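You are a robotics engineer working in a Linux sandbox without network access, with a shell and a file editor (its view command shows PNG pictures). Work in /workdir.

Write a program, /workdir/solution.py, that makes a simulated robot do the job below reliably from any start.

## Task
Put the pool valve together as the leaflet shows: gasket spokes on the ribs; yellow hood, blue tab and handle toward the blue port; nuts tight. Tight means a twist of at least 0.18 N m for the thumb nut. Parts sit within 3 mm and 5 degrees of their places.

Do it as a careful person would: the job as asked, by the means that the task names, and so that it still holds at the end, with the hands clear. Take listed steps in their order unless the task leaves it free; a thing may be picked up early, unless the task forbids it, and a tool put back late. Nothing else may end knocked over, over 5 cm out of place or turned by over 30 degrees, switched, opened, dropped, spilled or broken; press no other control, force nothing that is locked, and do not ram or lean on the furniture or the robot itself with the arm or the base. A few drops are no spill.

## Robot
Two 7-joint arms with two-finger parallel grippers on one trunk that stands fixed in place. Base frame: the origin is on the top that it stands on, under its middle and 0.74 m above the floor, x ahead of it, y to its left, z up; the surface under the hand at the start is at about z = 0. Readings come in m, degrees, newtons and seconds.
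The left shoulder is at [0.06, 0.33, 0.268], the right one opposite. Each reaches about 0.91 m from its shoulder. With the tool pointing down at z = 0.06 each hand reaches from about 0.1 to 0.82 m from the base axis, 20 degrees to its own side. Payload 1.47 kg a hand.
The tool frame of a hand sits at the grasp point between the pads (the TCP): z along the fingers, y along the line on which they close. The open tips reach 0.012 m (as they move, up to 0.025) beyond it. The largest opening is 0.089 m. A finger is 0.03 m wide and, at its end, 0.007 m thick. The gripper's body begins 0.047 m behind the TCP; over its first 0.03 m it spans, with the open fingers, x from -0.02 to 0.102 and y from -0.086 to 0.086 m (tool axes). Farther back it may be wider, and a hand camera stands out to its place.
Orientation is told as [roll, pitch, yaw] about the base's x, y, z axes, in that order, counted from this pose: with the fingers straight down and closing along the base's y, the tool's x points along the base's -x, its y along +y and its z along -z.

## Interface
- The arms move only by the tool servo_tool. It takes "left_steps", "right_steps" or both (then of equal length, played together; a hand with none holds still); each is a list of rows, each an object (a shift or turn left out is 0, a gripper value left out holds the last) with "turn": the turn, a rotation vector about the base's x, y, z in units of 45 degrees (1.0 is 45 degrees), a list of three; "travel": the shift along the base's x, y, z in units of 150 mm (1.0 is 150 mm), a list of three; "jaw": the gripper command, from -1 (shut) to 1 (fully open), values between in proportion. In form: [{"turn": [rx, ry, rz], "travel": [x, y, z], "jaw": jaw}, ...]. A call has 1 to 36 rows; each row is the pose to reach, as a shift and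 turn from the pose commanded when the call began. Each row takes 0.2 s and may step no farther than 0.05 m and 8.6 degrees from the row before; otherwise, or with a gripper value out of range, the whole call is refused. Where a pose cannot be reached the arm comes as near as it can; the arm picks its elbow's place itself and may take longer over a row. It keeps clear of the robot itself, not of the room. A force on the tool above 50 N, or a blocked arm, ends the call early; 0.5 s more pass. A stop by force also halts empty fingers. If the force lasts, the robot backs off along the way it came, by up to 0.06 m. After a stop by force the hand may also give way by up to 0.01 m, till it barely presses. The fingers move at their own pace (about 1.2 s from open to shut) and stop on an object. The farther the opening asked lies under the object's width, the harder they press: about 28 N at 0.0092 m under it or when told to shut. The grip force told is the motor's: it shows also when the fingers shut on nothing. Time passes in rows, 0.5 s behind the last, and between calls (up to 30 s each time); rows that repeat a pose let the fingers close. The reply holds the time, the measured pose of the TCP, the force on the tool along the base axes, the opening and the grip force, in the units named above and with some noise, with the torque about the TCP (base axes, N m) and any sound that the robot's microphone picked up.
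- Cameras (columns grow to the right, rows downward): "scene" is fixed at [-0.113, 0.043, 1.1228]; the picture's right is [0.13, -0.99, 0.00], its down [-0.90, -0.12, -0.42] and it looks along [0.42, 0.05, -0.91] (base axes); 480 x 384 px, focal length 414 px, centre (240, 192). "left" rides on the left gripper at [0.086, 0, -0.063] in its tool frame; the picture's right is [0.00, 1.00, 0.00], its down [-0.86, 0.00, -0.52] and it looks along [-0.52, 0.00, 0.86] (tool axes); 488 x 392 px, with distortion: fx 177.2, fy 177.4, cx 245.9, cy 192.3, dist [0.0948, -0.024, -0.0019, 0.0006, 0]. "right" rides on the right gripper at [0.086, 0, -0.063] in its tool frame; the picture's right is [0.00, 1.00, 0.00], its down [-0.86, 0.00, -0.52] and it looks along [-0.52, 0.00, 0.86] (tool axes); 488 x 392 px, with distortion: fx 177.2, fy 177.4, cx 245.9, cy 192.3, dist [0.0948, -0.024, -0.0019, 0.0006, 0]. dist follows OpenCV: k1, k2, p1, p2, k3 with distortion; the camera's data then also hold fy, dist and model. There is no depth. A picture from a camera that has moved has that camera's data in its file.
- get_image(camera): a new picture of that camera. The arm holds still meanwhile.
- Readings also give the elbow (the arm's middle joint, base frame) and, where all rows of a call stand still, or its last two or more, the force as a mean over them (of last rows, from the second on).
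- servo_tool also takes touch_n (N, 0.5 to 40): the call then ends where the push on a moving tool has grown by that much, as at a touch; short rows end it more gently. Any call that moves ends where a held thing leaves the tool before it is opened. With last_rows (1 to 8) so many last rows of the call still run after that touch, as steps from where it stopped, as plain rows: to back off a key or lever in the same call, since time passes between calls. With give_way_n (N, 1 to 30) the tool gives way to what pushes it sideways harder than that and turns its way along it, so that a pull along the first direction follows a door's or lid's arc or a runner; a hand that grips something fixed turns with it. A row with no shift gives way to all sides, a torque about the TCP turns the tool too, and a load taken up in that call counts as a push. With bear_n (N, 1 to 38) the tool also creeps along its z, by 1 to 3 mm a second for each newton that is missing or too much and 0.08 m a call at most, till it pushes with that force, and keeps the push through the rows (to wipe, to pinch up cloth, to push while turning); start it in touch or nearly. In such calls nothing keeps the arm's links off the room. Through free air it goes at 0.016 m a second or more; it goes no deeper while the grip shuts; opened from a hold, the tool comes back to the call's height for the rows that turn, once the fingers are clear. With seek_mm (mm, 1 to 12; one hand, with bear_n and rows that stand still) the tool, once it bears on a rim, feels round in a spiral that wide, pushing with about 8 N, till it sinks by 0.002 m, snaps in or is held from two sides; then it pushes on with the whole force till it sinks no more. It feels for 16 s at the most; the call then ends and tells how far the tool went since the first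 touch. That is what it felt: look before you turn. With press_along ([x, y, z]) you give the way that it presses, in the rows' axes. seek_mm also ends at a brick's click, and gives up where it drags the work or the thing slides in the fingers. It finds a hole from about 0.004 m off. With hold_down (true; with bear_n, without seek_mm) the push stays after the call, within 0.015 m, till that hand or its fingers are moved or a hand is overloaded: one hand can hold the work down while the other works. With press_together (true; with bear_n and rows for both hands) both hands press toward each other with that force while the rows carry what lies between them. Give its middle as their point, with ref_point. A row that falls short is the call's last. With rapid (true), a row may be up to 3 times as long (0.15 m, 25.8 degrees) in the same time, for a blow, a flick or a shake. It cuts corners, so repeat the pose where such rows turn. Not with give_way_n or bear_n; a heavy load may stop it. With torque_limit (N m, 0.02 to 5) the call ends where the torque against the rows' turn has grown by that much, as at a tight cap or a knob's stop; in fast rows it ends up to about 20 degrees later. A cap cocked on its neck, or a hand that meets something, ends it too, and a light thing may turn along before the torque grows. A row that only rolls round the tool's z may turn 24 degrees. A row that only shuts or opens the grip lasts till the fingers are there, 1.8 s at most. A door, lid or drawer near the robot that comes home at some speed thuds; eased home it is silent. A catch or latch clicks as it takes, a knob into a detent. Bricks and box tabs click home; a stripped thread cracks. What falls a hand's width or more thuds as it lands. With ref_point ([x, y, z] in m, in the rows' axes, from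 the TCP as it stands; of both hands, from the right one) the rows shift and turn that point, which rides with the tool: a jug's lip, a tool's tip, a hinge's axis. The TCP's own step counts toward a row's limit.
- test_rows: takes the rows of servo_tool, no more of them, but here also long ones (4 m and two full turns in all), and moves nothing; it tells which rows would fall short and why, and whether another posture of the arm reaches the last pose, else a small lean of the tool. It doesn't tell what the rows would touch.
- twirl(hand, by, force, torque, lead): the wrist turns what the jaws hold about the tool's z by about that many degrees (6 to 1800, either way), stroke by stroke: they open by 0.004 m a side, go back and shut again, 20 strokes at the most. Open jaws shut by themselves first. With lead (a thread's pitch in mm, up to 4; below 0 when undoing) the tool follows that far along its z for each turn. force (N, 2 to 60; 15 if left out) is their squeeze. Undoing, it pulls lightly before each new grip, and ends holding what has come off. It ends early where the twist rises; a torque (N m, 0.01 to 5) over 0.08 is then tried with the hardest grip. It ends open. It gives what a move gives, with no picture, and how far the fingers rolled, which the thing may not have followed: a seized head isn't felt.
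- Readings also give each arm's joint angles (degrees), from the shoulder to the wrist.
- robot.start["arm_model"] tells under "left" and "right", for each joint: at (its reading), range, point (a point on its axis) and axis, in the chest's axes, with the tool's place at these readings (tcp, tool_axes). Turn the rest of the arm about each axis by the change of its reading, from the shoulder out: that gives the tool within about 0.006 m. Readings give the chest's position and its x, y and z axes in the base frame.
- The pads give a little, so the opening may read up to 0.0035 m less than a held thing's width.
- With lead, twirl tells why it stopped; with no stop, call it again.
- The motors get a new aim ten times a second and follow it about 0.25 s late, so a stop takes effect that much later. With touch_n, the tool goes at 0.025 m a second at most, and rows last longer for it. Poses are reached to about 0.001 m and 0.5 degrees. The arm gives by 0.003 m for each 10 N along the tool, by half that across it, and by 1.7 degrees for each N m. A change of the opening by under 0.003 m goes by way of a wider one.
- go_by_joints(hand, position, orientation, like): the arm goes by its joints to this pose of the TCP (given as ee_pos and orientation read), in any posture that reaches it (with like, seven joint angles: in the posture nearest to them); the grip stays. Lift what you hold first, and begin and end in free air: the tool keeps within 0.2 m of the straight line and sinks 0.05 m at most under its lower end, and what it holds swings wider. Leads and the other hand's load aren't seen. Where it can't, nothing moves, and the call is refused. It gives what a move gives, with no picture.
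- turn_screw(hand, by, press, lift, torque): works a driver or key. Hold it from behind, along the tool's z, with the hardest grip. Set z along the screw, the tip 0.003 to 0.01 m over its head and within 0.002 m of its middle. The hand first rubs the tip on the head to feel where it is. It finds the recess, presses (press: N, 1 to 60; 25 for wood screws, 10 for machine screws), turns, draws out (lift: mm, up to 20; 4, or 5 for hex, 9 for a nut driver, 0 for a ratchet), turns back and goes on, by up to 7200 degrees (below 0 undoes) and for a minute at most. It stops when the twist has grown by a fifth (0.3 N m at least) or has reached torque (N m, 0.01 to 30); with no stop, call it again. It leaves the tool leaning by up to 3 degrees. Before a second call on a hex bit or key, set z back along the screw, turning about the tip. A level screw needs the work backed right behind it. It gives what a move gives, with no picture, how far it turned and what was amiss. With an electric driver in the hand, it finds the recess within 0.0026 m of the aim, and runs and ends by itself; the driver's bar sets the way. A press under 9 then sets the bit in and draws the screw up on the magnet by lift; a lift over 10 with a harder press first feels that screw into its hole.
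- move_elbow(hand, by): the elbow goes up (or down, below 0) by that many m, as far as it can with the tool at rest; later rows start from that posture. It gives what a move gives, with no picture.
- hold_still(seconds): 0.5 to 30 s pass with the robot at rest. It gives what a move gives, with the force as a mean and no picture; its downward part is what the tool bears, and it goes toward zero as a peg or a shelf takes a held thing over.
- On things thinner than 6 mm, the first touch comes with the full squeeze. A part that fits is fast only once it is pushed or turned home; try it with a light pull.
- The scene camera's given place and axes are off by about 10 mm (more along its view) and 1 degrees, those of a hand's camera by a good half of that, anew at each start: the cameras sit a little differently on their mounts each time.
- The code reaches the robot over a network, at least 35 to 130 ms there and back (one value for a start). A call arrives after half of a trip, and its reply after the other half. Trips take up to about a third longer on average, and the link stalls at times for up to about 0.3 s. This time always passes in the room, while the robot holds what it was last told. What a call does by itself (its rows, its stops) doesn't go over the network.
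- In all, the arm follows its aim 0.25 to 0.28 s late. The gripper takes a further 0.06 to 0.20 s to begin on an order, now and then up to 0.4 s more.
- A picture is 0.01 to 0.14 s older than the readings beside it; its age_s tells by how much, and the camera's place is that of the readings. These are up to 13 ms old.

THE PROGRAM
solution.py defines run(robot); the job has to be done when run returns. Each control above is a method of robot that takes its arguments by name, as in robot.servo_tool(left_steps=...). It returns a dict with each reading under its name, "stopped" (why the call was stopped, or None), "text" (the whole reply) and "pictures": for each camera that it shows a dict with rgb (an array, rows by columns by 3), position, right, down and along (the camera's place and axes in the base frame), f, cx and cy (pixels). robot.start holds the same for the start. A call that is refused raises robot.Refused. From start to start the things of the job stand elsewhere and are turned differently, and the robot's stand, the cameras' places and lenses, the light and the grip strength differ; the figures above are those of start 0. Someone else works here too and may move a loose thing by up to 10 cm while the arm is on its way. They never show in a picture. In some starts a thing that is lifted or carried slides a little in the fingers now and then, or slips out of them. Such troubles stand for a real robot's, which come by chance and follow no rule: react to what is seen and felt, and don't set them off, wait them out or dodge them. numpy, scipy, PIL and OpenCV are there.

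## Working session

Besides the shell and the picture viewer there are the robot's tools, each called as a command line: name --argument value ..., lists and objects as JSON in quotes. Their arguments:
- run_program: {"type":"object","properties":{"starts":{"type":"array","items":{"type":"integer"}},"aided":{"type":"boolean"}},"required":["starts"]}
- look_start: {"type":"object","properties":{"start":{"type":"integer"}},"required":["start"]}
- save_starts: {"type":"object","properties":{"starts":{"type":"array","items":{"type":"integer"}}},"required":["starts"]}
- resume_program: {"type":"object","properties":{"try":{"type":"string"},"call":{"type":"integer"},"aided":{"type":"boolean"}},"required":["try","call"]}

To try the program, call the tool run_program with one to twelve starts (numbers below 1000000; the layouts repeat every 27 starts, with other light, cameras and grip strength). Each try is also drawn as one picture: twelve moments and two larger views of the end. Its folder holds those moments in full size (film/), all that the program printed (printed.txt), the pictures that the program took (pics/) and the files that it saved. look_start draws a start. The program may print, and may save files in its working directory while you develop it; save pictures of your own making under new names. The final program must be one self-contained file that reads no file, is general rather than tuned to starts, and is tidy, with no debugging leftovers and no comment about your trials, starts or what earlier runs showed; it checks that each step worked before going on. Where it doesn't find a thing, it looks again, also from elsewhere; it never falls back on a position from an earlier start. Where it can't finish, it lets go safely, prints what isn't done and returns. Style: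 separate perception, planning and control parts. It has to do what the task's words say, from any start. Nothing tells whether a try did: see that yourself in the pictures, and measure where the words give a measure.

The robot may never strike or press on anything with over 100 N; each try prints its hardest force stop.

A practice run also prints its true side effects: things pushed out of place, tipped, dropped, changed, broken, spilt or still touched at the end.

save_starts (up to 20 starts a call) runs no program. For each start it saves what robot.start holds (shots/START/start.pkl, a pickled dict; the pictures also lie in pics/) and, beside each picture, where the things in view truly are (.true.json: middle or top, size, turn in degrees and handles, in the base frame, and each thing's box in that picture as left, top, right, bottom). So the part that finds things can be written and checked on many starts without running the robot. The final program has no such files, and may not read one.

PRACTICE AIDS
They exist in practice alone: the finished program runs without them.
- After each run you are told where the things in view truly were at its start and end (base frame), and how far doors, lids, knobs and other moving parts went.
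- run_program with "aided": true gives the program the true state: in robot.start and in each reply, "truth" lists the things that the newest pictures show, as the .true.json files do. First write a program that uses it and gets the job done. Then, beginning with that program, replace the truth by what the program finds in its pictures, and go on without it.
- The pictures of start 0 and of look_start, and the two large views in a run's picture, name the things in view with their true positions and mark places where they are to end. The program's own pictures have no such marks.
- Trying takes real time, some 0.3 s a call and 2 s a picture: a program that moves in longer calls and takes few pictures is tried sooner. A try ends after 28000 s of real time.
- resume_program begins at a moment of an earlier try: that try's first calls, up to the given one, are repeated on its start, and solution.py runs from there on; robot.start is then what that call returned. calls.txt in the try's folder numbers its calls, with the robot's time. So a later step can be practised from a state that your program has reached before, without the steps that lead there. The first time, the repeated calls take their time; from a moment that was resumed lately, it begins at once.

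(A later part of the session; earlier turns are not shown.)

```bash
cd /workdir; cat src/a_geometry.py src/b_models.py
```

```text
from functools import cached_property, lru_cache, partial

import cv2
import numpy as np
from scipy.linalg import block_diag
from scipy.ndimage import maximum_filter
from scipy.spatial import ConvexHull
from scipy.spatial.transform import Rotation, Slerp

# ======================================================================================
# Geometry: poses and solids
# ======================================================================================

MM = 0.001
X, Y, Z = np.eye(3)


def unit(v):
    return v / np.maximum(np.linalg.norm(v, axis=-1, keepdims=True), 1e-12)


def rotation(axis, degrees):
    return Rotation.from_rotvec(unit(np.asarray(axis, float)) * np.radians(degrees)).as_matrix()


def turn_between(a, b):
    """Rotation vector in degrees that takes the orientation a to b."""
    return Rotation.from_matrix(b @ a.T).as_rotvec(degrees=True)


def angle_between(a, b):
    return np.degrees(np.arctan2(np.linalg.norm(np.cross(a, b)), np.dot(a, b)))


def wrap(degrees, period=360.0):
    return (degrees + period / 2) % period - period / 2


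class Pose:
    """A rigid placement; `a @ b` chains two, and `a(points)` maps points."""

    def __init__(self, p=(0, 0, 0), R=np.eye(3)):
        self.p, self.R = np.array(p, float), np.array(R, float)

    def __matmul__(self, other):
        return Pose(self(other.p), self.R @ other.R)

    def __call__(self, points):
        return np.asarray(points) @ self.R.T + self.p

    @property
    def inv(self):
        return Pose(-self.R.T @ self.p, self.R.T)

    @property
    def yaw(self):
        return np.degrees(np.arctan2(self.R[1, 0], self.R[0, 0]))

    @property
    def tilt(self):
        return angle_between(self.R[:, 2], Z)

    def apart(self, other):
        """How far another pose is from this one, in m and degrees."""
        return np.linalg.norm(other.p - self.p), np.linalg.norm(turn_between(self.R, other.R))

    def shifted(self, by):
        return Pose(self.p + by, self.R)

    def turned(self, R, about=None):
        about = self.p if about is None else about
        return Pose(about + R @ (self.p - about), R @ self.R)

    def nudged(self, step):
        """Shifted by step[:3] and turned about its own origin by step[3:] (radians)."""
        return Pose(self.p + step[:3], Rotation.from_rotvec(step[3:]).as_matrix() @ self.R)


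def upright(x, y, z=0.0, yaw=0.0):
    return Pose((x, y, z), rotation(Z, yaw))


class Solid:
    """A convex piece of a shape, given in mm; a colour of None cuts it away."""

    def __init__(self, corners, colour, lines=None, barrel=None):
        self.corners, self.colour, self.barrel = np.asarray(corners, float) * MM, colour, barrel
        hull = ConvexHull(self.corners)
        keep = np.unique(hull.equations.round(6), axis=0, return_index=True)[1]
        self.planes = hull.equations[keep]
        self.lines = self.creases(hull) if lines is None else lines

    def creases(self, hull):
        lines = []
        for i, face in enumerate(hull.simplices):
            for j in hull.neighbors[i]:
                if j > i and hull.equations[i, :3] @ hull.equations[j, :3] < 0.97:
                    a, b = self.corners[np.intersect1d(face, hull.simplices[j])]
                    count = max(2, int(np.linalg.norm(b - a) / (2.5 * MM)))
                    along = (np.arange(count)[:, None] + 0.5) / count
                    lines.append((a + along * (b - a), np.tile(unit(b - a), (count, 1))))
        return lines


def block(x, y, z, colour, yaw=0.0):
    return Solid(np.array([(a, b, c) for a in x for b in y for c in z]) @ rotation(Z, yaw).T, colour)


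def prism(outline, z, colour):
    return Solid([(a, b, c) for a, b in outline for c in z], colour)


def barrel(radius, z, colour, at=(0, 0, 0), axis=Z):
    """A cylinder, or with two radii a cone, from z[0] to z[1] along an axis through `at`."""
    radii, at, axis = np.broadcast_to(radius, 2), np.asarray(at, float), np.asarray(axis, float)
    u = unit(np.cross(axis, Z if abs(axis[2]) < 0.9 else Y))

    def ring(count):
        a = np.linspace(0, 2 * np.pi, count, endpoint=False)[:, None]
        return np.cos(a) * u + np.sin(a) * np.cross(axis, u)

    sides = 12 if radii.max() < 6 else 24 if radii.max() < 30 else 48
    grow = 1 / np.cos(np.pi / sides) if colour is None else 1
    corners = [at + h * axis + r * grow * ring(sides) for r, h in zip(radii, z)]
    rim = ring(sides * 2)
    lines = [((at + h * axis + r * rim) * MM, np.cross(axis, rim)) for r, h in zip(radii, z)]
    ends = [(at + h * axis) * MM for h in z]
    return Solid(np.vstack(corners), colour, lines, (ends, radii * MM, axis))


class Shape:
    """Solids added and cut away in order, with the edges that a camera can see on them."""

    def __init__(self, *solids):
        self.solids = solids
        self.planes = np.vstack([s.planes for s in solids]).astype(np.float32)
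        sizes = [len(s.planes) for s in solids]
        self.firsts = np.cumsum([0] + sizes[:-1])
        self.filled = np.array([s.colour is not None for s in solids])
        self.inward = np.repeat(np.where(self.filled, 1, -1), sizes).astype(np.float32)
        self.corners = np.vstack([s.corners for s in solids if s.colour])
        self.middle = (self.corners.min(0) + self.corners.max(0)) / 2
        self.radius = np.linalg.norm(self.corners - self.middle, axis=1).max()
        self.small = self.radius < 0.03

    def distance(self, points):
        """A lower bound of the distance to the surface, negative inside."""
        heights = self.planes[:, :3] @ np.asarray(points, np.float32).T + self.planes[:, 3:]
        result = np.full(len(points), np.inf)
        for first, solid in zip(self.firsts, self.solids):
            d = heights[first:first + len(solid.planes)].max(0)
            result = np.minimum(result, d) if solid.colour else np.maximum(result, -d)
        return result

    def cast(self, eye, rays, shrink=0.0):
        """Per ray the multiple of it at which it first meets the shape, and the solid met."""
        height = (self.planes[:, :3] @ eye + self.planes[:, 3] + shrink * self.inward).astype(np.float32)
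        slope = np.asarray(rays, np.float32) @ self.planes[:, :3].T
        slope[slope == 0] = 1e-12
        cross = -height / slope
        enter = np.maximum.reduceat(np.where(slope < 0, cross, -1e9), self.firsts, axis=1)
        leave = np.minimum.reduceat(np.where(slope > 0, cross, 1e9), self.firsts, axis=1)
        probe = np.where(self.filled, enter, leave) + 1e-5
        owner = np.full(probe.shape, -1)
        for k in range(len(self.solids)):
            within = (enter[:, k, None] < probe) & (probe < leave[:, k, None])
            owner[within] = k if self.filled[k] else -1
        probe[(owner < 0) | (probe < 0)] = np.inf
        rows, first = np.arange(len(probe)), probe.argmin(1)
        return probe[rows, first], np.where(np.isfinite(probe[rows, first]), owner[rows, first], -1)

    def is_crease(self, points, tangents):
        side = unit(np.cross(tangents, (0.31, 0.53, 0.79)))
        a = np.linspace(0, 2 * np.pi, 24, endpoint=False)[:, None, None]
        around = points + 0.9 * MM * (np.cos(a) * side + np.sin(a) * np.cross(tangents, side))
        filled = (self.distance(around.reshape(-1, 3)) < 0).reshape(24, -1).mean(0)
        return (filled > 0.04) & (filled < 0.41) | (filled > 0.66) & (filled < 0.88)

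    @cached_property
    def edges(self):
        points, tangents = (np.vstack(v) for v in zip(*[l for s in self.solids for l in s.lines]))
        keep = self.is_crease(points, tangents)
        return points[keep], tangents[keep]

    @cached_property
    def inner(self):
        """Some points spread through the material."""
        points = np.random.default_rng(0).uniform(self.corners.min(0), self.corners.max(0), (3000, 3))
        return points[self.distance(points) < 0][:150]

    def outline(self, eye):
        """Points and tangents of the creases and of the barrels' sides as seen from `eye`."""
        sides = [line for s in self.solids if s.barrel and s.colour for line in barrel_sides(*s.barrel, eye)]
        if not sides:
            return self.edges
        points, tangents = (np.vstack(v) for v in zip(*sides))
        keep = np.abs(self.distance(points)) < 0.4 * MM
        return np.vstack([self.edges[0], points[keep]]), np.vstack([self.edges[1], tangents[keep]])


def barrel_sides(ends, radii, axis, eye):
    """The two lines along which a barrel's wall turns away from the eye."""
    length = np.linalg.norm(ends[1] - ends[0])
    up = (eye - ends[0]) @ axis
    out = eye - ends[0] - up * axis
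    cosine = (radii[0] + (radii[1] - radii[0]) * up / length) / max(np.linalg.norm(out), 1e-9)
    count = int(length / (2 * MM))
    if abs(cosine) >= 1 or count < 2:
        return []
    along, lines = (np.arange(count)[:, None] + 0.5) / count, []
    for sign in (1, -1):
        radial = cosine * unit(out) + sign * np.sqrt(1 - cosine ** 2) * np.cross(axis, unit(out))
        a, b = ends[0] + radii[0] * radial, ends[1] + radii[1] * radial
        lines.append((a + along * (b - a), np.tile(unit(b - a), (count, 1))))
    return lines


# ======================================================================================
# Models: the gripper and the things on the table (solids in mm)
# ======================================================================================

FULL_GAP = 0.0889
CAMERA = Pose((0.0862, 0, -0.063), np.array([(0, 1, 0), (-0.8552, 0, -0.5183), (-0.5183, 0, 0.8552)]).T)
DOWN = np.diag([-1.0, 1.0, -1.0])


def tip_reach(gap):
    """How far the finger tips stand beyond the TCP at this opening."""
    return np.sqrt(0.055 ** 2 - (gap / 2 - 0.009) ** 2) - 0.0299


def polar(radius, degrees):
    return radius * np.cos(np.radians(degrees)), radius * np.sin(np.radians(degrees))


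def link(a, b, radius, half_width):
    return Solid([(x, *np.add(end, polar(radius, turn))) for x in (-half_width, half_width)
                  for end in (a, b) for turn in range(0, 360, 45)], "black")


def slab(outline, half_width, colour):
    """An outline in x and z, spread evenly to both sides in y."""
    return Solid([(x, y, z) for x, z in outline for y in (-half_width, half_width)], colour)


@lru_cache(maxsize=None)
def fingers(gap):
    inner, tip, solids = gap / 2 / MM, tip_reach(gap) / MM - 0.8, []
    for s in (-1, 1):
        joint, elbow = (s * (inner + 11), tip - 46), (s * (inner + 26), tip - 61)
        solids += [block((-14.8, 14.8), (s * inner, s * (inner + 7.5)), (tip - 39, tip), "black"),
                   block((-9, 9), (s * (inner + 5), s * (inner + 12.5)), (tip - 46, tip - 9), "black"),
                   link(joint, (s * 20, -76), 7.5, 15), link(joint, elbow, 7, 7), link(elbow, (s * 35, -91), 7, 7)]
    return Shape(*solids, block((-20, 20), (-50, 50), (-80, -47), "white"))


STUDS = [np.array([*polar(75, turn), 0]) for turn in (45, 225, 135, 315)]
BODY = Shape(
    barrel(83.6, (0, 5.5), "beige"), barrel(65, (1, 84), "beige"), barrel(87.7, (74.7, 85), "beige"),
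    barrel(57.9, (50, 120), None), barrel((57.9, 60.8), (80.9, 85), None), barrel(50.1, (8, 50), None),
    *[block((-55, 55), (-4.45, 4.45), (7, 50), "beige", turn) for turn in (0, 60, 120)],
    barrel(13.3, (7, 50), "beige"), barrel(5.8, (12, 50), None),
    *[barrel(2.7, (85, 105.6), "steel", at) for at in STUDS],
    *[barrel(radius, span, colour, (0, 0, 42), axis) for axis, ring in ((X, "blue"), (Y, "black"), (-X, "black"))
      for radius, span, colour in ((27.5, (87.5, 105.5), ring), (15.5, (87.5, 105.5), None))])
GASKET = Shape(barrel(56.4, (0, 8), "black"), barrel(50, (0, 8), None),
               *[block((-54, 54), (-3.55, 3.55), (0, 8), "black", turn) for turn in (0, 60, 120)],
               barrel(13.1, (0, 8), "black"), barrel(6, (0, 8), None))
ROTOR = Shape(
    barrel(55, (-2, 8), "grey"), barrel(17.8, (8, 18.3), "grey"), barrel(8.9, (18.3, 67), "grey"),
    barrel(4.5, (-16, -2), "grey"), slab([(s * x, z) for s in (-1, 1) for x, z in ((7.6, 67), (7.6, 87.2), (4.8, 90))], 3.8, "grey"),
    barrel(3.8, (-3.8, 3.8), None, (0, 0, 79.5), Y),
    Solid([(*polar(r, turn), z) for turn in (-32, 0, 32)
           for r, z in ((18.6, 8), (18.6, 18.3), (54.8, 8), (48.3, 18.3))], "yellow"))
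WASHER = Shape(barrel(17, (0, 6), "white"), barrel(10.1, (0, 6), None))
SPRING = Shape(barrel(15, (0, 24), "steel"), barrel(11.7, (0, 24), None))
COVER = Shape(barrel(87.7, (0, 8), "black"), barrel(26, (8, 40.5), "black"), barrel(9.5, (0, 41), None),
              *[barrel(3.3, (0, 8.3), None, at) for at in STUDS], prism([(80, -13), (80, 13), (104, 0)], (2, 10), "blue"))
NUT = Shape(barrel(7.5, (0, 6), "brass"), barrel(12.6, (6, 17), "brass"), barrel(3.3, (0, 16), None),
            barrel((3.3, 4.2), (16, 17), None))
HANDLE = Shape(
    slab([(-19.7, 0), (-19.7, 23.6), (9, 23.6), (9, 0)], 12.2, "red"),
    slab([(9, 0), (9, 23.6), (71.8, 21.4), (71.8, 3.4)], 12.2, "red"),
    slab([(71.8, 3.4), (71.8, 21.4), (112.3, 26.1), (112.3, 13.8)], 12.2, "red"),
    slab([(51.6, 5), (74.4, 5), (63.3, -33.9), (70.1, -33.9)], 3.5, "red"),
    block((-8.3, 8.3), (-4.6, 4.6), (0, 23.6), None), barrel(3.8, (-12.2, 12.2), None, (0, 0, 12.3), Y))
PIN = Shape(barrel(8, (-15.6, 0), "steel"), barrel(3, (0, 28.6), "steel"), barrel((3, 1.5), (28.6, 31.2), "steel"))
LEAFLET = Shape(Solid([(x, y, z) for x in (-210, 210) for y, z in ((-96, 0), (45, 265), (50, 265), (96, 0))], "grey"))
ARM_BASE = Shape(barrel(69, (0, 16), "white"), barrel(55, (16, 200), "white"), barrel(64, (200, 320), "white"))
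WALL = Shape(block((-200, 1000), (0, 300), (0, 900), "white"))
RESTS_TOP = 0.033
POLE = Shape(block((-130, 55), (-45, 45), (0, 130), "black"), block((-130, 10), (-30, 30), (130, 900), "black"))


def resting(shape, R):
    """The pose in which a shape with this attitude touches z = 0 and has its middle over the origin."""
    x, y, _ = R @ shape.middle
    return Pose((-x, -y, -(shape.corners @ R[2]).min()), R)


class Kind:
    """A sort of thing: its shape, its symmetry about z in degrees (0: round) and how it may rest.

    `rests` lists attitudes, each with the height of its support; `mark` is a second colour
    that tells which way the thing points.
    """

    def __init__(self, name, shape, colour, period, yaw_step, rests=((np.eye(3), 0),), mark=None, sure=0.6):
        self.name, self.shape, self.colour, self.period, self.mark = name, shape, colour, period, mark
        self.yaw_step, self.sure, self.resting_poses = yaw_step, sure, []
        for attitude, support in rests:
            for yaw in np.arange(0, max(period, 1) if abs(attitude[2, 2]) > 0.999 else 360, yaw_step):
                self.resting_poses.append(resting(shape, rotation(Z, yaw) @ attitude).shifted(support * MM * Z))

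    def canonical(self, pose):
        """The same placement, told with z up where both ends are alike, and x level where a round thing lies."""
        if self.name in ("gasket", "washer", "spring") and pose.tilt > 90:
            pose = pose @ Pose(2 * self.shape.middle[2] * Z, rotation(X, 180))
        if not self.period:
            axis = pose.R[:, 2]
            x = unit(np.cross(Z if abs(axis[2]) < 0.9 else Y, axis))
            pose = Pose(pose.p, np.c_[x, np.cross(axis, x), axis])
        return pose


FLAT, ON_SIDE = np.eye(3), rotation(X, 90)
KINDS = {kind.name: kind for kind in (
    Kind("body", BODY, "beige", 360, 15, mark="blue", sure=0.4),
    Kind("leaflet", LEAFLET, "grey", 360, 8, sure=0.5),
    Kind("gasket", GASKET, "black", 60, 10, ((FLAT, 0), (FLAT, 12)), sure=0.5),
    Kind("rotor", ROTOR, "grey", 360, 30, [(FLAT, 6)] + [
        (rotation((*polar(1, way), 0), lean), 0) for lean, step in ((17, 45), (120, 90)) for way in range(0, 360, step)],
        mark="yellow"),
    Kind("washer", WASHER, "white", 0, 45),
    Kind("spring", SPRING, "steel", 0, 30, ((FLAT, 0), (ON_SIDE, 0)), sure=0.7),
    Kind("cover", COVER, "black", 360, 15, mark="blue", sure=0.5),
    Kind("nut", NUT, "brass", 0, 24, [(rotation(X, lean), 0) for lean in (0, 180, 90, 50)]),
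    Kind("handle", HANDLE, "red", 360, 15, ((ON_SIDE, 0), (ON_SIDE.T, 0), (FLAT, 0), (rotation(Y, -22), 0))),
    Kind("pin", PIN, "steel", 0, 20, ((ON_SIDE, 10), (rotation(X, 100), 0))))}
```

```bash
cd /workdir; cat src/c_view.py
```

```text
# ======================================================================================
# Perception: pictures, and fitting shapes to them
# ======================================================================================

WORK_AREA = np.array([(0.0, -0.84), (0.74, 0.84)])


def table_grid(box, step, height=0.0):
    xs, ys = (np.arange(low, high, step) for low, high in box.T)
    return np.stack(np.broadcast_arrays(xs[:, None], ys, height), -1)


def sample(image, pixels):
    """Bilinear samples of an image at an array of pixels."""
    flat, width = pixels.reshape(-1, 2), 1024
    padded = np.zeros(((len(flat) // width + 1) * width, 2), np.float32)
    padded[:len(flat)] = flat
    values = cv2.remap(image, padded.reshape(-1, width, 2), None, cv2.INTER_LINEAR, borderMode=cv2.BORDER_REPLICATE)
    return values.reshape(-1, *image.shape[2:])[:len(flat)].reshape(*pixels.shape[:-1], *image.shape[2:])


def ramp(values, low, high):
    return np.clip((values - low) / (high - low), 0, 1)


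class Camera:
    """A hand camera: its true place on the tool, and the tint in which it shows the table."""

    def __init__(self):
        self.mount, self.table_tint = CAMERA, None

    def learn_tint(self, views):
        tints = []
        for view in views:
            points = table_grid(WORK_AREA, 0.02).reshape(-1, 3)
            tints.append(sample(view.tints(), view.project(points[view.sees(points)])))
        tints = np.vstack(tints)
        warm = tints[:, 1] < np.percentile(tints[:, 1], 25) + 0.1
        self.table_tint = np.median(tints[warm], axis=0)

    def find_mount(self, views):
        """Places the camera to a few mm by the dark outline of the open fingers."""
        shape, eye = fingers(round(views[0].gap, 3)), CAMERA.p
        points, tangents = shape.outline(eye)
        out = unit(np.cross(tangents, points - eye))
        ahead, behind = (np.isfinite(shape.cast(eye, points + s * MM * out - eye)[0]) for s in (1, -1))
        rim = (ahead != behind) & (points[:, 2] > -0.02)
        points, out = points[rim], np.where(ahead[rim, None], -out[rim], out[rim])
        light = np.log(np.max([view.image.mean(2) for view in views], axis=0) + 10)
        best = np.zeros(3)
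        for spans, steps, width in (((16, 16, 42), (2, 2, 3), 2.0), ((3, 3, 5), (0.5, 0.5, 1), 0.8)):
            axes = [np.arange(-span, span + 0.01, step) * MM for span, step in zip(spans, steps)]
            shifts = best + np.stack(np.meshgrid(*axes), -1).reshape(-1, 3)
            smooth = cv2.GaussianBlur(light, (0, 0), width)
            outside, inside = (sample(smooth, views[0].project(
                CAMERA.inv(points + s * width * MM * out) - shifts[:, None], Pose())) for s in (1, -1))
            best = shifts[(np.clip(outside - inside, -0.5, 0.5).mean(1) - 0.3 * inside.std(1)).argmax()]
        self.mount = CAMERA @ Pose(best)


class View:
    """One picture of a hand camera, with the pose and opening of that hand."""

    def __init__(self, picture, camera, tool, gap):
        self.image = np.asarray(picture["rgb"], np.float32)
        self.focal = np.array([picture["f"], picture.get("fy", picture["f"])])
        self.centre = np.array([picture["cx"], picture["cy"]]) - 0.5
        self.lens = picture.get("dist", [0.0] * 5)
        self.size = np.array(self.image.shape[1::-1])
        self.camera, self.tool, self.gap, self.masks = camera, tool, gap, {}

    @property
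    def eye(self):
        return self.tool @ self.camera.mount

    def project(self, points, eye=None):
        """Pixels of base-frame points; those out of the lens's field land far outside."""
        eye = eye or self.eye
        local = (points - eye.p) @ eye.R
        depth = np.maximum(local[..., 2], 1e-4)
        x, y = local[..., 0] / depth, local[..., 1] / depth
        r2 = np.minimum(x * x + y * y, 3.5)
        k1, k2, p1, p2, k3 = self.lens
        radial = 1 + r2 * (k1 + r2 * (k2 + r2 * k3))
        bent = np.stack([x * radial + 2 * p1 * x * y + p2 * (r2 + 2 * x * x),
                         y * radial + 2 * p2 * x * y + p1 * (r2 + 2 * y * y)], -1)
        return np.where((r2 < 3.5)[..., None], bent * self.focal + self.centre, -1e3)

    def sees(self, points, screens=(), wary=False):
        """Which points lie in the picture and behind neither the own gripper nor a (shape, pose) screen.

        A wary look takes the screens to be a little larger than they are.
        """
        pixels, eye = self.project(points), self.eye.p
        seen = ((pixels > 2) & (pixels < self.size - 3)).all(-1)
        rays = points - eye
        gripper = fingers(round(self.gap, 3)), self.tool, (1.7 if wary else 0.7) * MM
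        grown = [(shape, pose, 2 * MM + 0.04 * shape.radius if wary else -0.2 * MM) for shape, pose in screens]
        for shape, pose, margin in [gripper] + grown:
            centre = pose(shape.middle) - eye
            along = np.clip(rays @ centre / (rays * rays).sum(1), 0, 1)
            near = seen & (np.linalg.norm(along[:, None] * rays - centre, axis=1) < shape.radius + margin)
            if near.any():
                seen[near] = shape.cast(pose.inv(eye), rays[near] @ pose.R, -margin)[0] > 0.995
        return seen

    def tints(self):
        """Per pixel the logarithms of red over green, of blue over red, and of green."""
        red, green, blue = cv2.split(np.log(cv2.GaussianBlur(self.image, (0, 0), 0.5) + 4))
        return cv2.merge([red - green, blue - red, green])

    def likeness(self, colour):
        """Per pixel, from 0 to 1, how much it looks like that colour next to the table's."""
        if colour not in self.masks:
            redness, coolness, light = cv2.split(self.tints() - self.camera.table_tint)
            hue = cv2.GaussianBlur(redness + 0.2 * coolness, (0, 0), 1.0)
            red, blue = ramp(redness, 0.35, 0.55), ramp(coolness, 0.85, 1.15)
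            neutral, gold = ramp(coolness, 0.22, 0.42) * (1 - blue), ramp(coolness, -0.12, -0.3) * (1 - red)
            glare = ramp(light - cv2.blur(light, (61, 61)), 0.22, 0.35) * ramp(light, 0.1, 0.25) * ramp(coolness, 0.4, 0.25)
            self.masks[colour] = {
                "red": red, "blue": blue, "grey": neutral, "steel": neutral, "brass": np.maximum(gold, glare), "yellow": gold,
                "white": neutral * ramp(light, -0.6, -0.15),
                "black": ramp(coolness, 0.12, 0.32) * (1 - blue) * ramp(light, -0.1, -0.5),
                "beige": ramp(coolness + 2 * hue, 0.1, 0.2) * ramp(coolness, 0.46, 0.36),
                "wood": ramp(hue, 0.015, 0.035) * ramp(coolness, 0.03, 0.08) * ramp(coolness, 0.36, 0.28),
                "table": ramp(np.abs(coolness), 0.24, 0.16) * ramp(hue, 0.08, 0.05)}[colour].astype(np.float32)
        return self.masks[colour]


class Trace:
    """The edges of a shape that one view should show, and the contrast found across them."""

    STEP = 0.5

    def __init__(self, shape, pose, view, screens, reach):
        self.view, eye = view, pose.inv(view.eye.p)
        points, tangents = shape.outline(eye)
        keep = np.flatnonzero(view.sees(pose(points), screens))
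        keep = keep[shape.cast(eye, points[keep] - eye, 0.15 * MM)[0] > 0.99]
        pixels = view.project(pose(points[keep]))
        along = view.project(pose(points[keep] + MM * tangents[keep])) - pixels
        distinct = np.linalg.norm(along, axis=1) > 0.1
        self.points, self.pixels, along = points[keep[distinct]], pixels[distinct], unit(along[distinct])
        self.normals = along @ [[0, 1], [-1, 0]]
        steps = np.arange(-reach - 1, reach + 1.01, self.STEP)
        across = self.pixels[:, None] + steps[:, None] * self.normals[:, None]
        profile = sum(sample(view.image, across + s * along[:, None]) for s in (-1, 0, 1)) / 3
        change = np.linalg.norm(profile[:, 2:] - profile[:, :-2], axis=2)
        self.contrast = change / np.sqrt(profile.sum((1, 2))[:, None] / (3 * len(steps)) + 30)
        self.offsets = steps[1:-1]

    def errors(self, pose, eye=None):
        """How far the shape's edges at this pose lie from where the trace was laid."""
        return ((self.view.project(pose(self.points), eye) - self.pixels) * self.normals).sum(1)

    def match(self, expected, spread):
        """Per point how far the strongest near edge lies from the expected place, and its weight."""
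        left, middle, right = self.contrast[:, :-2], self.contrast[:, 1:-1], self.contrast[:, 2:]
        apart = (self.offsets[1:-1] - expected[:, None]) / spread
        merit = np.where((middle >= left) & (middle > right), np.sqrt(middle) * np.exp(-0.5 * apart ** 2), 0)
        rows, best = np.arange(len(merit)), merit.argmax(1)
        a, b, c = left[rows, best], middle[rows, best], right[rows, best]
        found = self.offsets[1:-1][best] + self.STEP * np.clip(0.5 * (c - a) / (2 * b - a - c + 1e-9), -1, 1)
        miss = found - expected
        return miss, (merit[rows, best] > 0) * b ** 2 / (b ** 2 + 0.64) / (1 + (2 * miss / spread) ** 2)


def slopes(function, step=1e-5):
    """A function's value at six zeros, and its derivatives there."""
    value = function(np.zeros(6))
    return value, np.stack([(function(step * e) - value) / step for e in np.eye(6)], 1)


def stiffness(slack, axes=np.eye(3)):
    """How firmly a guess is held that may be off by `slack` (three mm, three degrees) in these axes."""
    turn = np.kron(np.eye(2), axes)
    return turn @ np.diag(1 / (np.multiply(slack, [MM] * 3 + [np.radians(1)] * 3)) ** 2) @ turn.T


def fit(shape, guess, views, firmness, screens=(), spreads=(2.5, 1.5, 0.8), cameras=()):
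    """The pose near `guess` at which the shape's edges match the views, and the share of edges found.

    The mounts of the given cameras are corrected along with it.
    """
    pose, mounts, support = guess, [camera.mount for camera in cameras], 0.0
    for spread in spreads:
        traces = [Trace(shape, pose, view, screens, np.ceil(2.5 * spread)) for view in views]
        for _ in range(2):
            normal = block_diag(firmness, *[stiffness((2, 2, 3, 1, 1, 1), CAMERA.R)] * len(cameras))
            pairs = [(pose, guess)] + [(camera.mount, mount) for camera, mount in zip(cameras, mounts)]
            pull = normal @ np.hstack([np.r_[b.p - a.p, np.radians(turn_between(a.R, b.R))] for a, b in pairs])
            weights = []
            for trace in traces:
                view = trace.view
                expected, by_pose = slopes(lambda s: trace.errors(pose.nudged(s)))
                jacobian = np.hstack([by_pose] + [
                    slopes(lambda s: trace.errors(pose, view.tool @ camera.mount.nudged(s)))[1]
                    if camera is view.camera else 0 * by_pose for camera in cameras])
                miss, weight = trace.match(expected, spread)
                weights.append(weight)
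                weighted = jacobian.T * weight / (0.3 * spread) ** 2 / np.sqrt(1 + len(miss) / 10)
                normal, pull = normal + weighted @ jacobian, pull + weighted @ miss
            step = np.linalg.solve(normal, pull).reshape(-1, 6)
            pose, support = pose.nudged(step[0]), np.hstack(weights).sum() / (len(np.hstack(weights)) + 10)
            for camera, correction in zip(cameras, step[1:]):
                camera.mount = camera.mount.nudged(correction)
    return pose, support
```

```bash
cd /workdir; cat src/d_search.py src/e_scene.py
```

```text
# ======================================================================================
# Perception: finding things by their colours
# ======================================================================================

PROBES = np.array([polar(np.sqrt((i + 0.5) / 500), 137.508 * i) for i in range(500)])
NO_SHIFT = np.zeros((1, 3))
ON_TABLE = stiffness((15, 15, 4, 5, 5, 25))
SETTLED = stiffness((8, 8, 0.7, 1, 1, 12))
MAP_STEP = 0.004
THOROUGH = (5, 3.5, 2.5, 2, 1.5, 1, 0.8)
CONFUSED_WITH = {"steel": ("white", "grey", "black", "steel"), "white": ("white", "grey")}


def square(centre, half):
    return np.array([np.subtract(centre[:2], half), np.add(centre[:2], 1.001 * half)])


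def table_map(views, colour, box, height, screens, wary=False):
    """How much each place at this height shows the colour in the views, and the places."""
    grid = table_grid(box, MAP_STEP, height)
    coarse = grid[1::3, 1::3]
    points = coarse.reshape(-1, 3)
    total, weights = np.zeros(grid.shape[:2]), np.full(grid.shape[:2], 1e-3)
    for view in views:
        seen = view.sees(points, screens, wary) / np.linalg.norm(points - view.eye.p, axis=1) ** 3
        weight = cv2.erode(cv2.resize(seen.reshape(coarse.shape[:2]), grid.shape[1::-1],
                                      interpolation=cv2.INTER_NEAREST), np.ones((3, 3)))
        total, weights = total + weight * sample(view.likeness(colour), view.project(grid)), weights + weight
    return total / weights, grid


def distance_map(marked):
    return (cv2.distanceTransform(1 - marked.astype(np.uint8), cv2.DIST_L2, 3) * MAP_STEP).astype(np.float32)


class Table:
    """The outline of the table top, the wooden rests that stand on it, and where it is bare."""

    def __init__(self, views, screens):
        shown, grid = table_map(views, "table", WORK_AREA, 0.0, screens)
        patches = cv2.connectedComponents(cv2.erode((shown > 0.6).astype(np.uint8), np.ones((3, 3))))[1]
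        sizes = np.bincount(patches.ravel())
        top = grid[(patches > 0) & (sizes[patches] > 500)][:, :2]
        self.sides, self.span = ConvexHull(top).equations, (top[:, 1].min(), top[:, 1].max())
        wood = cv2.morphologyEx((table_map(views, "wood", WORK_AREA, 0.012, screens)[0] > 0.45).astype(np.uint8),
                                cv2.MORPH_OPEN, np.ones((2, 2)))
        self.rest_distances = distance_map(wood)
        self.clutter_distances = distance_map(wood | (cv2.medianBlur(shown.astype(np.float32), 5) < 0.6))

    def inside(self, points):
        """How far within the table's edge the points lie."""
        return -(points[..., :2] @ self.sides[:, :2].T + self.sides[:, 2]).max(-1)

    def from_rests(self, points):
        return sample(self.rest_distances, (points[..., 1::-1] - WORK_AREA[0, ::-1]) / MAP_STEP)

    def from_clutter(self, points):
        return sample(self.clutter_distances, (points[..., 1::-1] - WORK_AREA[0, ::-1]) / MAP_STEP)


class Finder:
    """Looks for things in some views, among the (shape, pose) screens that are known already."""

    def __init__(self, views, screens, table):
        self.views, self.screens, self.table = views, screens, table

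    def nearest(self, shape, place, count):
        """A finder with only the views that show most of a place, from nearest."""
        points = place + 0.7 * shape.radius * np.c_[PROBES[::25], np.zeros(20)] + (0, 0, 0.01)
        merits = [view.sees(points, self.screens).mean() ** 2 / np.linalg.norm(view.eye.p - place) for view in self.views]
        return Finder([self.views[i] for i in np.argsort(merits)[::-1][:count]], self.screens, self.table)

    def blobs(self, kind, box, floor):
        """Places where the kind's colour stands out in a patch of about its size, plainest first."""
        size = min(kind.shape.radius, 0.12) / MAP_STEP
        height = floor + min(kind.resting_poses[0](kind.shape.middle)[2], 0.03 if kind.shape.radius > 0.03 else 0.01)
        screens = [(shape, at) for shape, at in self.screens if kind.colour != "white" or shape not in (GASKET, COVER)]
        shown, grid = table_map(self.views, kind.colour, box, height, screens, wary=not floor)
        shown *= self.table.inside(grid) > 0.03
        relief = cv2.GaussianBlur(shown, (0, 0), 0.4 * size) - 0.9 * cv2.GaussianBlur(shown, (0, 0), 1.0 * size)
        peaks = np.argwhere((relief == maximum_filter(relief, int(size) + 1)) & (relief > 0.03))
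        return [grid[tuple(at)] * (1, 1, 0) for at in sorted(peaks, key=lambda at: -relief[tuple(at)])]

    def colour_match(self, kind, pose, view, shifts):
        """Per shift of a thing how well its area agrees with its colour's, and how much of it is in sight."""
        shape, eye, centre = kind.shape, view.eye.p, pose(kind.shape.middle)
        across = unit(np.cross(centre - eye, (0.31, 0.53, 0.19)))
        probes = centre + 1.25 * shape.radius * PROBES @ [across, unit(np.cross(centre - eye, across))]
        rays = probes - eye
        reach, solid = shape.cast(pose.inv(eye), rays @ pose.R)
        points = eye + np.where(solid < 0, eye[2] / np.maximum(-rays[:, 2], 1e-3), reach)[:, None] * rays
        seen = view.sees(points, self.screens) & ((solid >= 0) | (self.table.inside(points) > 0))
        colours = np.array([s.colour for s in shape.solids] + ["none"])[solid]
        own = colours == kind.colour
        pixels, moves = view.project(probes), view.project(centre + shifts) - view.project(centre)

        def shown(colour, group):
            return sample(view.likeness(colour), pixels[seen & group] + moves[:, None]).sum(1), (seen & group).sum()

        (inside, area), (outside, around) = shown(kind.colour, own), shown(kind.colour, solid < 0)
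        match = inside / (area + 0.5 * outside + 1) * (1 - outside / (around + 10))
        return match, area / max(own.sum(), 1)

    def mark_match(self, kind, pose, shifts=NO_SHIFT):
        """Per shift how much of a thing's mark shows its colour; a mark that no view shows counts a quarter."""
        corners = next(solid.corners for solid in kind.shape.solids if solid.colour == kind.mark)
        found, count = 0.25, 1.0
        for view in self.views:
            eye = pose.inv(view.eye.p)
            rays = (2 * corners + corners.mean(0)) / 3 - eye
            reach, solid = kind.shape.cast(eye, rays)
            on_mark = np.array([s.colour == kind.mark for s in kind.shape.solids] + [False])[solid]
            points = pose(eye + reach[on_mark, None] * rays[on_mark])
            points = points[view.sees(points, self.screens)]
            found = found + 8 * sample(view.likeness(kind.mark), view.project(points + shifts[:, None])).sum(1) / len(rays)
            count += 8 * len(points) / len(rays)
        return found / count

    def agreement(self, kind, pose, shifts=NO_SHIFT):
        """The colour match over all views; what none of them shows well counts for little."""
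        matches, shares = zip(*[self.colour_match(kind, pose, view, shifts) for view in self.views])
        match = np.square(shares) @ matches / max(np.square(shares).sum(), 0.25)
        return match * (0.5 + 0.5 * ramp(self.mark_match(kind, pose, shifts), 0, 0.7)) if kind.mark else match

    def best_shift(self, kind, pose, reach):
        shifts = table_grid(square((0, 0), reach), reach / 4).reshape(-1, 3)
        match = self.agreement(kind, pose, shifts)
        return match.max(), pose.shifted(shifts[match.argmax()])

    def sight(self, kind, pose, firmness=ON_TABLE, spreads=(2.5, 1.5, 0.8)):
        """Fits a thing near a pose; gives a rating, 0 to about 1, of whether it is truly there, and the pose."""
        pose, support = fit(kind.shape, pose, self.views, firmness, self.screens, spreads)
        return self.agreement(kind, pose)[0] * np.sqrt(0.2 + 1.6 * support), pose

    def plausibility(self, kind, pose, floor):
        """From 0 to 1: a thing has room, a small one rests on something, and no look-alike lies behind it."""
        inner = pose(kind.shape.inner)
        if any((shape.distance(at.inv(inner)) < -1.5 * MM).mean() > 0.08 for shape, at in self.screens):
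            return 0.0
        factor = 1.0
        if kind.name in ("nut", "spring"):
            afloat = abs(pose(kind.shape.corners)[:, 2].min() - floor)
            factor = (1 - 0.3 * ramp(afloat, 2 * MM, 6 * MM)) * (1 if pose.tilt < 30 else 0.85 if pose.tilt < 70 else 0.95)
        alike = [(shape, at) for shape, at in self.screens if shape.solids[0].colour in CONFUSED_WITH.get(kind.colour, ())]
        if alike:
            behind = [view.eye.p + (inner - view.eye.p) * view.eye.p[2] / (view.eye.p[2] - inner[:, 2:]) for view in self.views]
            clear = max(view.sees(points, alike, wary=True).mean() for view, points in zip(self.views, behind))
            factor *= 0.45 + 0.55 * ramp(clear, 0.1, 0.6)
        return factor

    def floor_under(self, place, below):
        """The height of what a small thing at this place would rest on, if that is lower than `below`."""
        eye, rays = place * (1, 1, 0) + 3 * Z, np.c_[0.012 * PROBES[::20], np.full(25, -3.0)]
        tops = np.array([3 * (1 - shape.cast(at.inv(eye), rays @ at.R)[0]) for shape, at in self.screens if not shape.small])
        return np.max(tops, where=tops < below, initial=0.0)

    def guesses(self, kind, place, floor, reach):
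        """For each way of resting about a place the few (pose, floor) that cover the thing's colour best."""
        floors = {floor, self.floor_under(place, floor + RESTS_TOP)} if kind.shape.small else {floor}
        tried = sorted(((*self.best_shift(kind, pose.shifted(place + floor * Z), reach), floor)
                        for floor in floors for pose in kind.resting_poses), key=lambda guess: -guess[0])
        stances = {}
        for match, pose, floor in tried:
            stance = np.r_[pose.R[:, 2], pose.p[2] / 0.03, pose.R[:, 0] * (kind.shape.radius > 0.1) / 2]
            alike = stances.setdefault((round(pose.tilt), floor), [])
            if match > max(0.15, 0.7 * tried[0][0]) and len(alike) < 4 and not any(np.allclose(stance, s, atol=0.1) for s in alike):
                alike.append(stance)
                yield pose, floor

    def examine(self, kind, place, floor=0.0):
        """The best sighting of a thing that rests about a place, at this height or on something low there."""
        shape, best = kind.shape, (0.0, Pose(place), floor)
        reach, near = min(0.45 * shape.radius, 0.1), self.nearest(shape, place, 3)
        for pose, floor in self.nearest(shape, place, 1).guesses(kind, place, floor, reach):
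            turns = (0,) if shape.small else np.array([0, -1, 1]) * kind.yaw_step / 3
            _, pose = max((near.best_shift(kind, pose.turned(rotation(Z, turn), pose(shape.middle)), reach / 3)
                           for turn in turns), key=lambda guess: guess[0])
            if kind.mark:
                pose = max((pose @ upright(0, 0, 0, turn) for turn in range(0, 360, 10)),
                           key=lambda turned: self.mark_match(kind, turned).max())
            rating, pose = near.sight(kind, pose, SETTLED if shape.small else ON_TABLE)
            best = max(best, (rating * near.plausibility(kind, pose, floor), pose, floor), key=lambda sighting: sighting[0])
        rating, pose, floor = best
        if rating and shape.small:
            askew_rating, askew = near.sight(kind, pose)
            askew_rating *= 0.9 * near.plausibility(kind, askew, floor)
            return max((rating, pose), (askew_rating, askew), key=lambda sighting: sighting[0])
        return rating, pose

    def follow(self, kind, pose):
        """The best sighting of a thing last seen at a pose, which may have been misjudged or moved."""
        place = pose(kind.shape.middle) * (1, 1, 0)
        floor = max(0.0, pose(kind.shape.corners)[:, 2].min() - 0.002)
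        rating, pose = self.sight(kind, self.best_shift(kind, pose, 0.008)[1], spreads=THOROUGH)
        rating *= self.plausibility(kind, pose, self.floor_under(place, floor + 0.008))
        sightings = [(rating * (0.88 if kind.shape.small else 1), pose)]
        if kind.shape.small or rating < kind.sure + 0.15:
            sightings.append(self.examine(kind, place, self.floor_under(place, floor + 0.008) * (floor > RESTS_TOP)))
        if max(rating for rating, _ in sightings) < kind.sure:
            sightings += self.search(kind, square(place, 0.13))
        return max(sightings, key=lambda sighting: sighting[0])

    def search(self, kind, box=WORK_AREA, count=1, floor=0.0):
        """(rating, pose) of the likeliest things of a kind that rest within a box, best first."""
        sightings = []
        for place in self.blobs(kind, box, floor)[:count + 5]:
            if sum(rating > kind.sure for rating, _ in sightings) < count:
                sightings.append(self.examine(kind, place, floor))
        distinct = []
        for rating, pose in sorted(sightings, key=lambda sighting: -sighting[0]):
            middle = pose(kind.shape.middle)
            if all(np.linalg.norm(middle - other(kind.shape.middle)) > kind.shape.radius for _, other in distinct):
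                distinct.append((rating, pose))
        return distinct

# ======================================================================================
# Perception: what is where
# ======================================================================================

STOCK = {"leaflet": 1, "body": 1, "cover": 1, "rotor": 1, "gasket": 1, "handle": 1, "nut": 4, "washer": 1, "spring": 1, "pin": 1}
LOOK_ALIKES = (("leaflet",), ("body",), ("cover",), ("rotor",), ("gasket",), ("handle",), ("nut",), ("washer", "spring", "pin"))
FAINT = 0.3
VALVE_FLOORS = (0.058, 0.085)


class Thing:
    """A thing at its last known pose, with the near views that show it there.

    `misses` lists the tool poses at which the fingers failed to take it, and `doubts` counts
    the signs that it is not held as supposed.
    """

    def __init__(self, kind, pose):
        self.kind, self.pose, self.views, self.misses = kind, kind.canonical(pose), [], []
        self.placed, self.astray, self.doubts = False, False, 0

    @property
    def corners(self):
        return self.pose(self.kind.shape.corners)

    @property
    def middle(self):
        return self.pose(self.kind.shape.middle)


class Scene:
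    """The things found so far, each where it was last seen."""

    def __init__(self, shoulders):
        self.fixtures = [(POLE, Pose())] + [(ARM_BASE, upright(*shoulder[:2])) for shoulder in shoulders]
        self.things, self.mistakes, self.table = [], [], None

    def all(self, name):
        return [thing for thing in self.things if thing.kind.name == name]

    def one(self, name):
        return self.all(name)[0]

    def missing(self, names=STOCK):
        return [name for name in names if len(self.all(name)) < STOCK[name]]

    def loose(self, name=None):
        return [thing for thing in self.things if not thing.placed and thing.kind.name not in ("body", "leaflet")
                and name in (None, thing.kind.name)]

    def riders(self, thing):
        """The small loose things that lie on top of a large one."""
        def rides(other):
            around = other.middle + other.kind.shape.radius * np.c_[PROBES[::10], np.zeros(50)] * 0.7
            below = np.vstack([around - depth * Z for depth in (0.004, 0.008, 0.012, 0.016)])
            higher = thing.pose.inv(other.middle)[2] > 0.006 and thing.pose.tilt < 45
            return higher and thing.kind.shape.distance(thing.pose.inv(below)).min() < 0

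        return [other for other in self.loose() if other.kind.shape.small and not thing.kind.shape.small and rides(other)]

    def over_valve(self, place, margin=0.0):
        return any(np.linalg.norm((place - body.pose.p)[:2]) < 0.09 + margin for body in self.all("body"))

    def solids(self, *without):
        return self.fixtures + [(thing.kind.shape, thing.pose) for thing in self.things if thing not in without]

    def walls(self):
        """Bounds at the table's two ends, beyond which other furniture may stand."""
        if not self.table:
            return []
        low, high = self.table.span
        return [(WALL, upright(0, high + 0.015)), (WALL, upright(0, low - 0.315))]

    def finder(self, views, *without):
        return Finder(views, self.solids(*without), self.table)

    def take_stock(self, views, names=STOCK, box=WORK_AREA):
        """Adds those of the missing things that the views show."""
        for group in LOOK_ALIKES:
            sightings = [(rating, Thing(KINDS[name], pose)) for name in self.missing(names) if name in group
                         for rating, pose in self.finder(views).search(KINDS[name], box, STOCK[name] - len(self.all(name)))]
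            for rating, thing in sorted(sightings, key=lambda sighting: -sighting[0]):
                taken = any(np.linalg.norm(thing.middle - other.middle) < 0.02 for other in self.things
                            if other.kind.name in group)
                if rating > FAINT and not taken and self.missing([thing.kind.name]):
                    note("stock", thing.kind.name, round(rating, 2), thing.pose)
                    self.things.append(thing)

    def trust(self, kind, pose):
        """Less than 1 where such a thing was supposed before and then not found."""
        middle = pose(kind.shape.middle)
        return 0.8 ** sum(wrong is kind and np.linalg.norm(middle - at) < 0.015 for wrong, at in self.mistakes)

    def sightings(self, views, kind, place):
        """(rating, pose) of things of a kind round a place, on the table or on the valve."""
        found = self.finder(views).search(kind, square(place, 0.2)) if views else []
        if views and self.over_valve(place, 0.12):
            box = square(self.one("body").pose.p, 0.1)
            found += [sighting for floor in VALVE_FLOORS for sighting in self.finder(views).search(kind, box, 1, floor)]
        return [(rating * self.trust(kind, pose), pose) for rating, pose in found]

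    def track(self, thing, *views):
        """Finds a thing anew with further near views, also if it was moved meanwhile; gives the rating."""
        kind, old = thing.kind, thing.views[-2:]
        thing.views = old + list(views)
        rating, pose = self.finder(thing.views, thing).follow(kind, thing.pose)
        if old and rating < kind.sure + 0.1:
            newer, moved = self.finder(views, thing).follow(kind, thing.pose)
            if newer > rating + 0.1 and np.linalg.norm(moved(kind.shape.middle) - thing.middle) > 0.008:
                rating, pose, thing.views = newer, moved, list(views)
        note("  track", kind.name, rating, pose, len(thing.views))
        if rating > FAINT:
            thing.pose = kind.canonical(pose)
        return rating

    def forget(self, thing):
        self.things.remove(thing)
        self.mistakes.append((thing.kind, thing.middle))

    def refit(self, thing, views):
        near = self.finder(views, thing).nearest(thing.kind.shape, thing.middle * (1, 1, 0), 6)
        thing.pose = near.sight(thing.kind, thing.pose, stiffness((15, 15, 0.5, 0.2, 0.2, 5)), (6, 4, 2.5, 1.5))[1]

    def calibrate(self, views):
        """Fits the valve body and the cameras' mounts together; gives the share of edges found."""
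        body, cameras = self.one("body"), list({id(view.camera): view.camera for view in views}.values())
        body.pose, support = fit(BODY, upright(*body.pose.p[:2], 0, body.pose.yaw), views,
                                 stiffness((10, 10, 0.02, 0.01, 0.01, 5)), self.solids(body), (5, 3, 2, 1.2, 0.8, 0.7), cameras)
        return support
```

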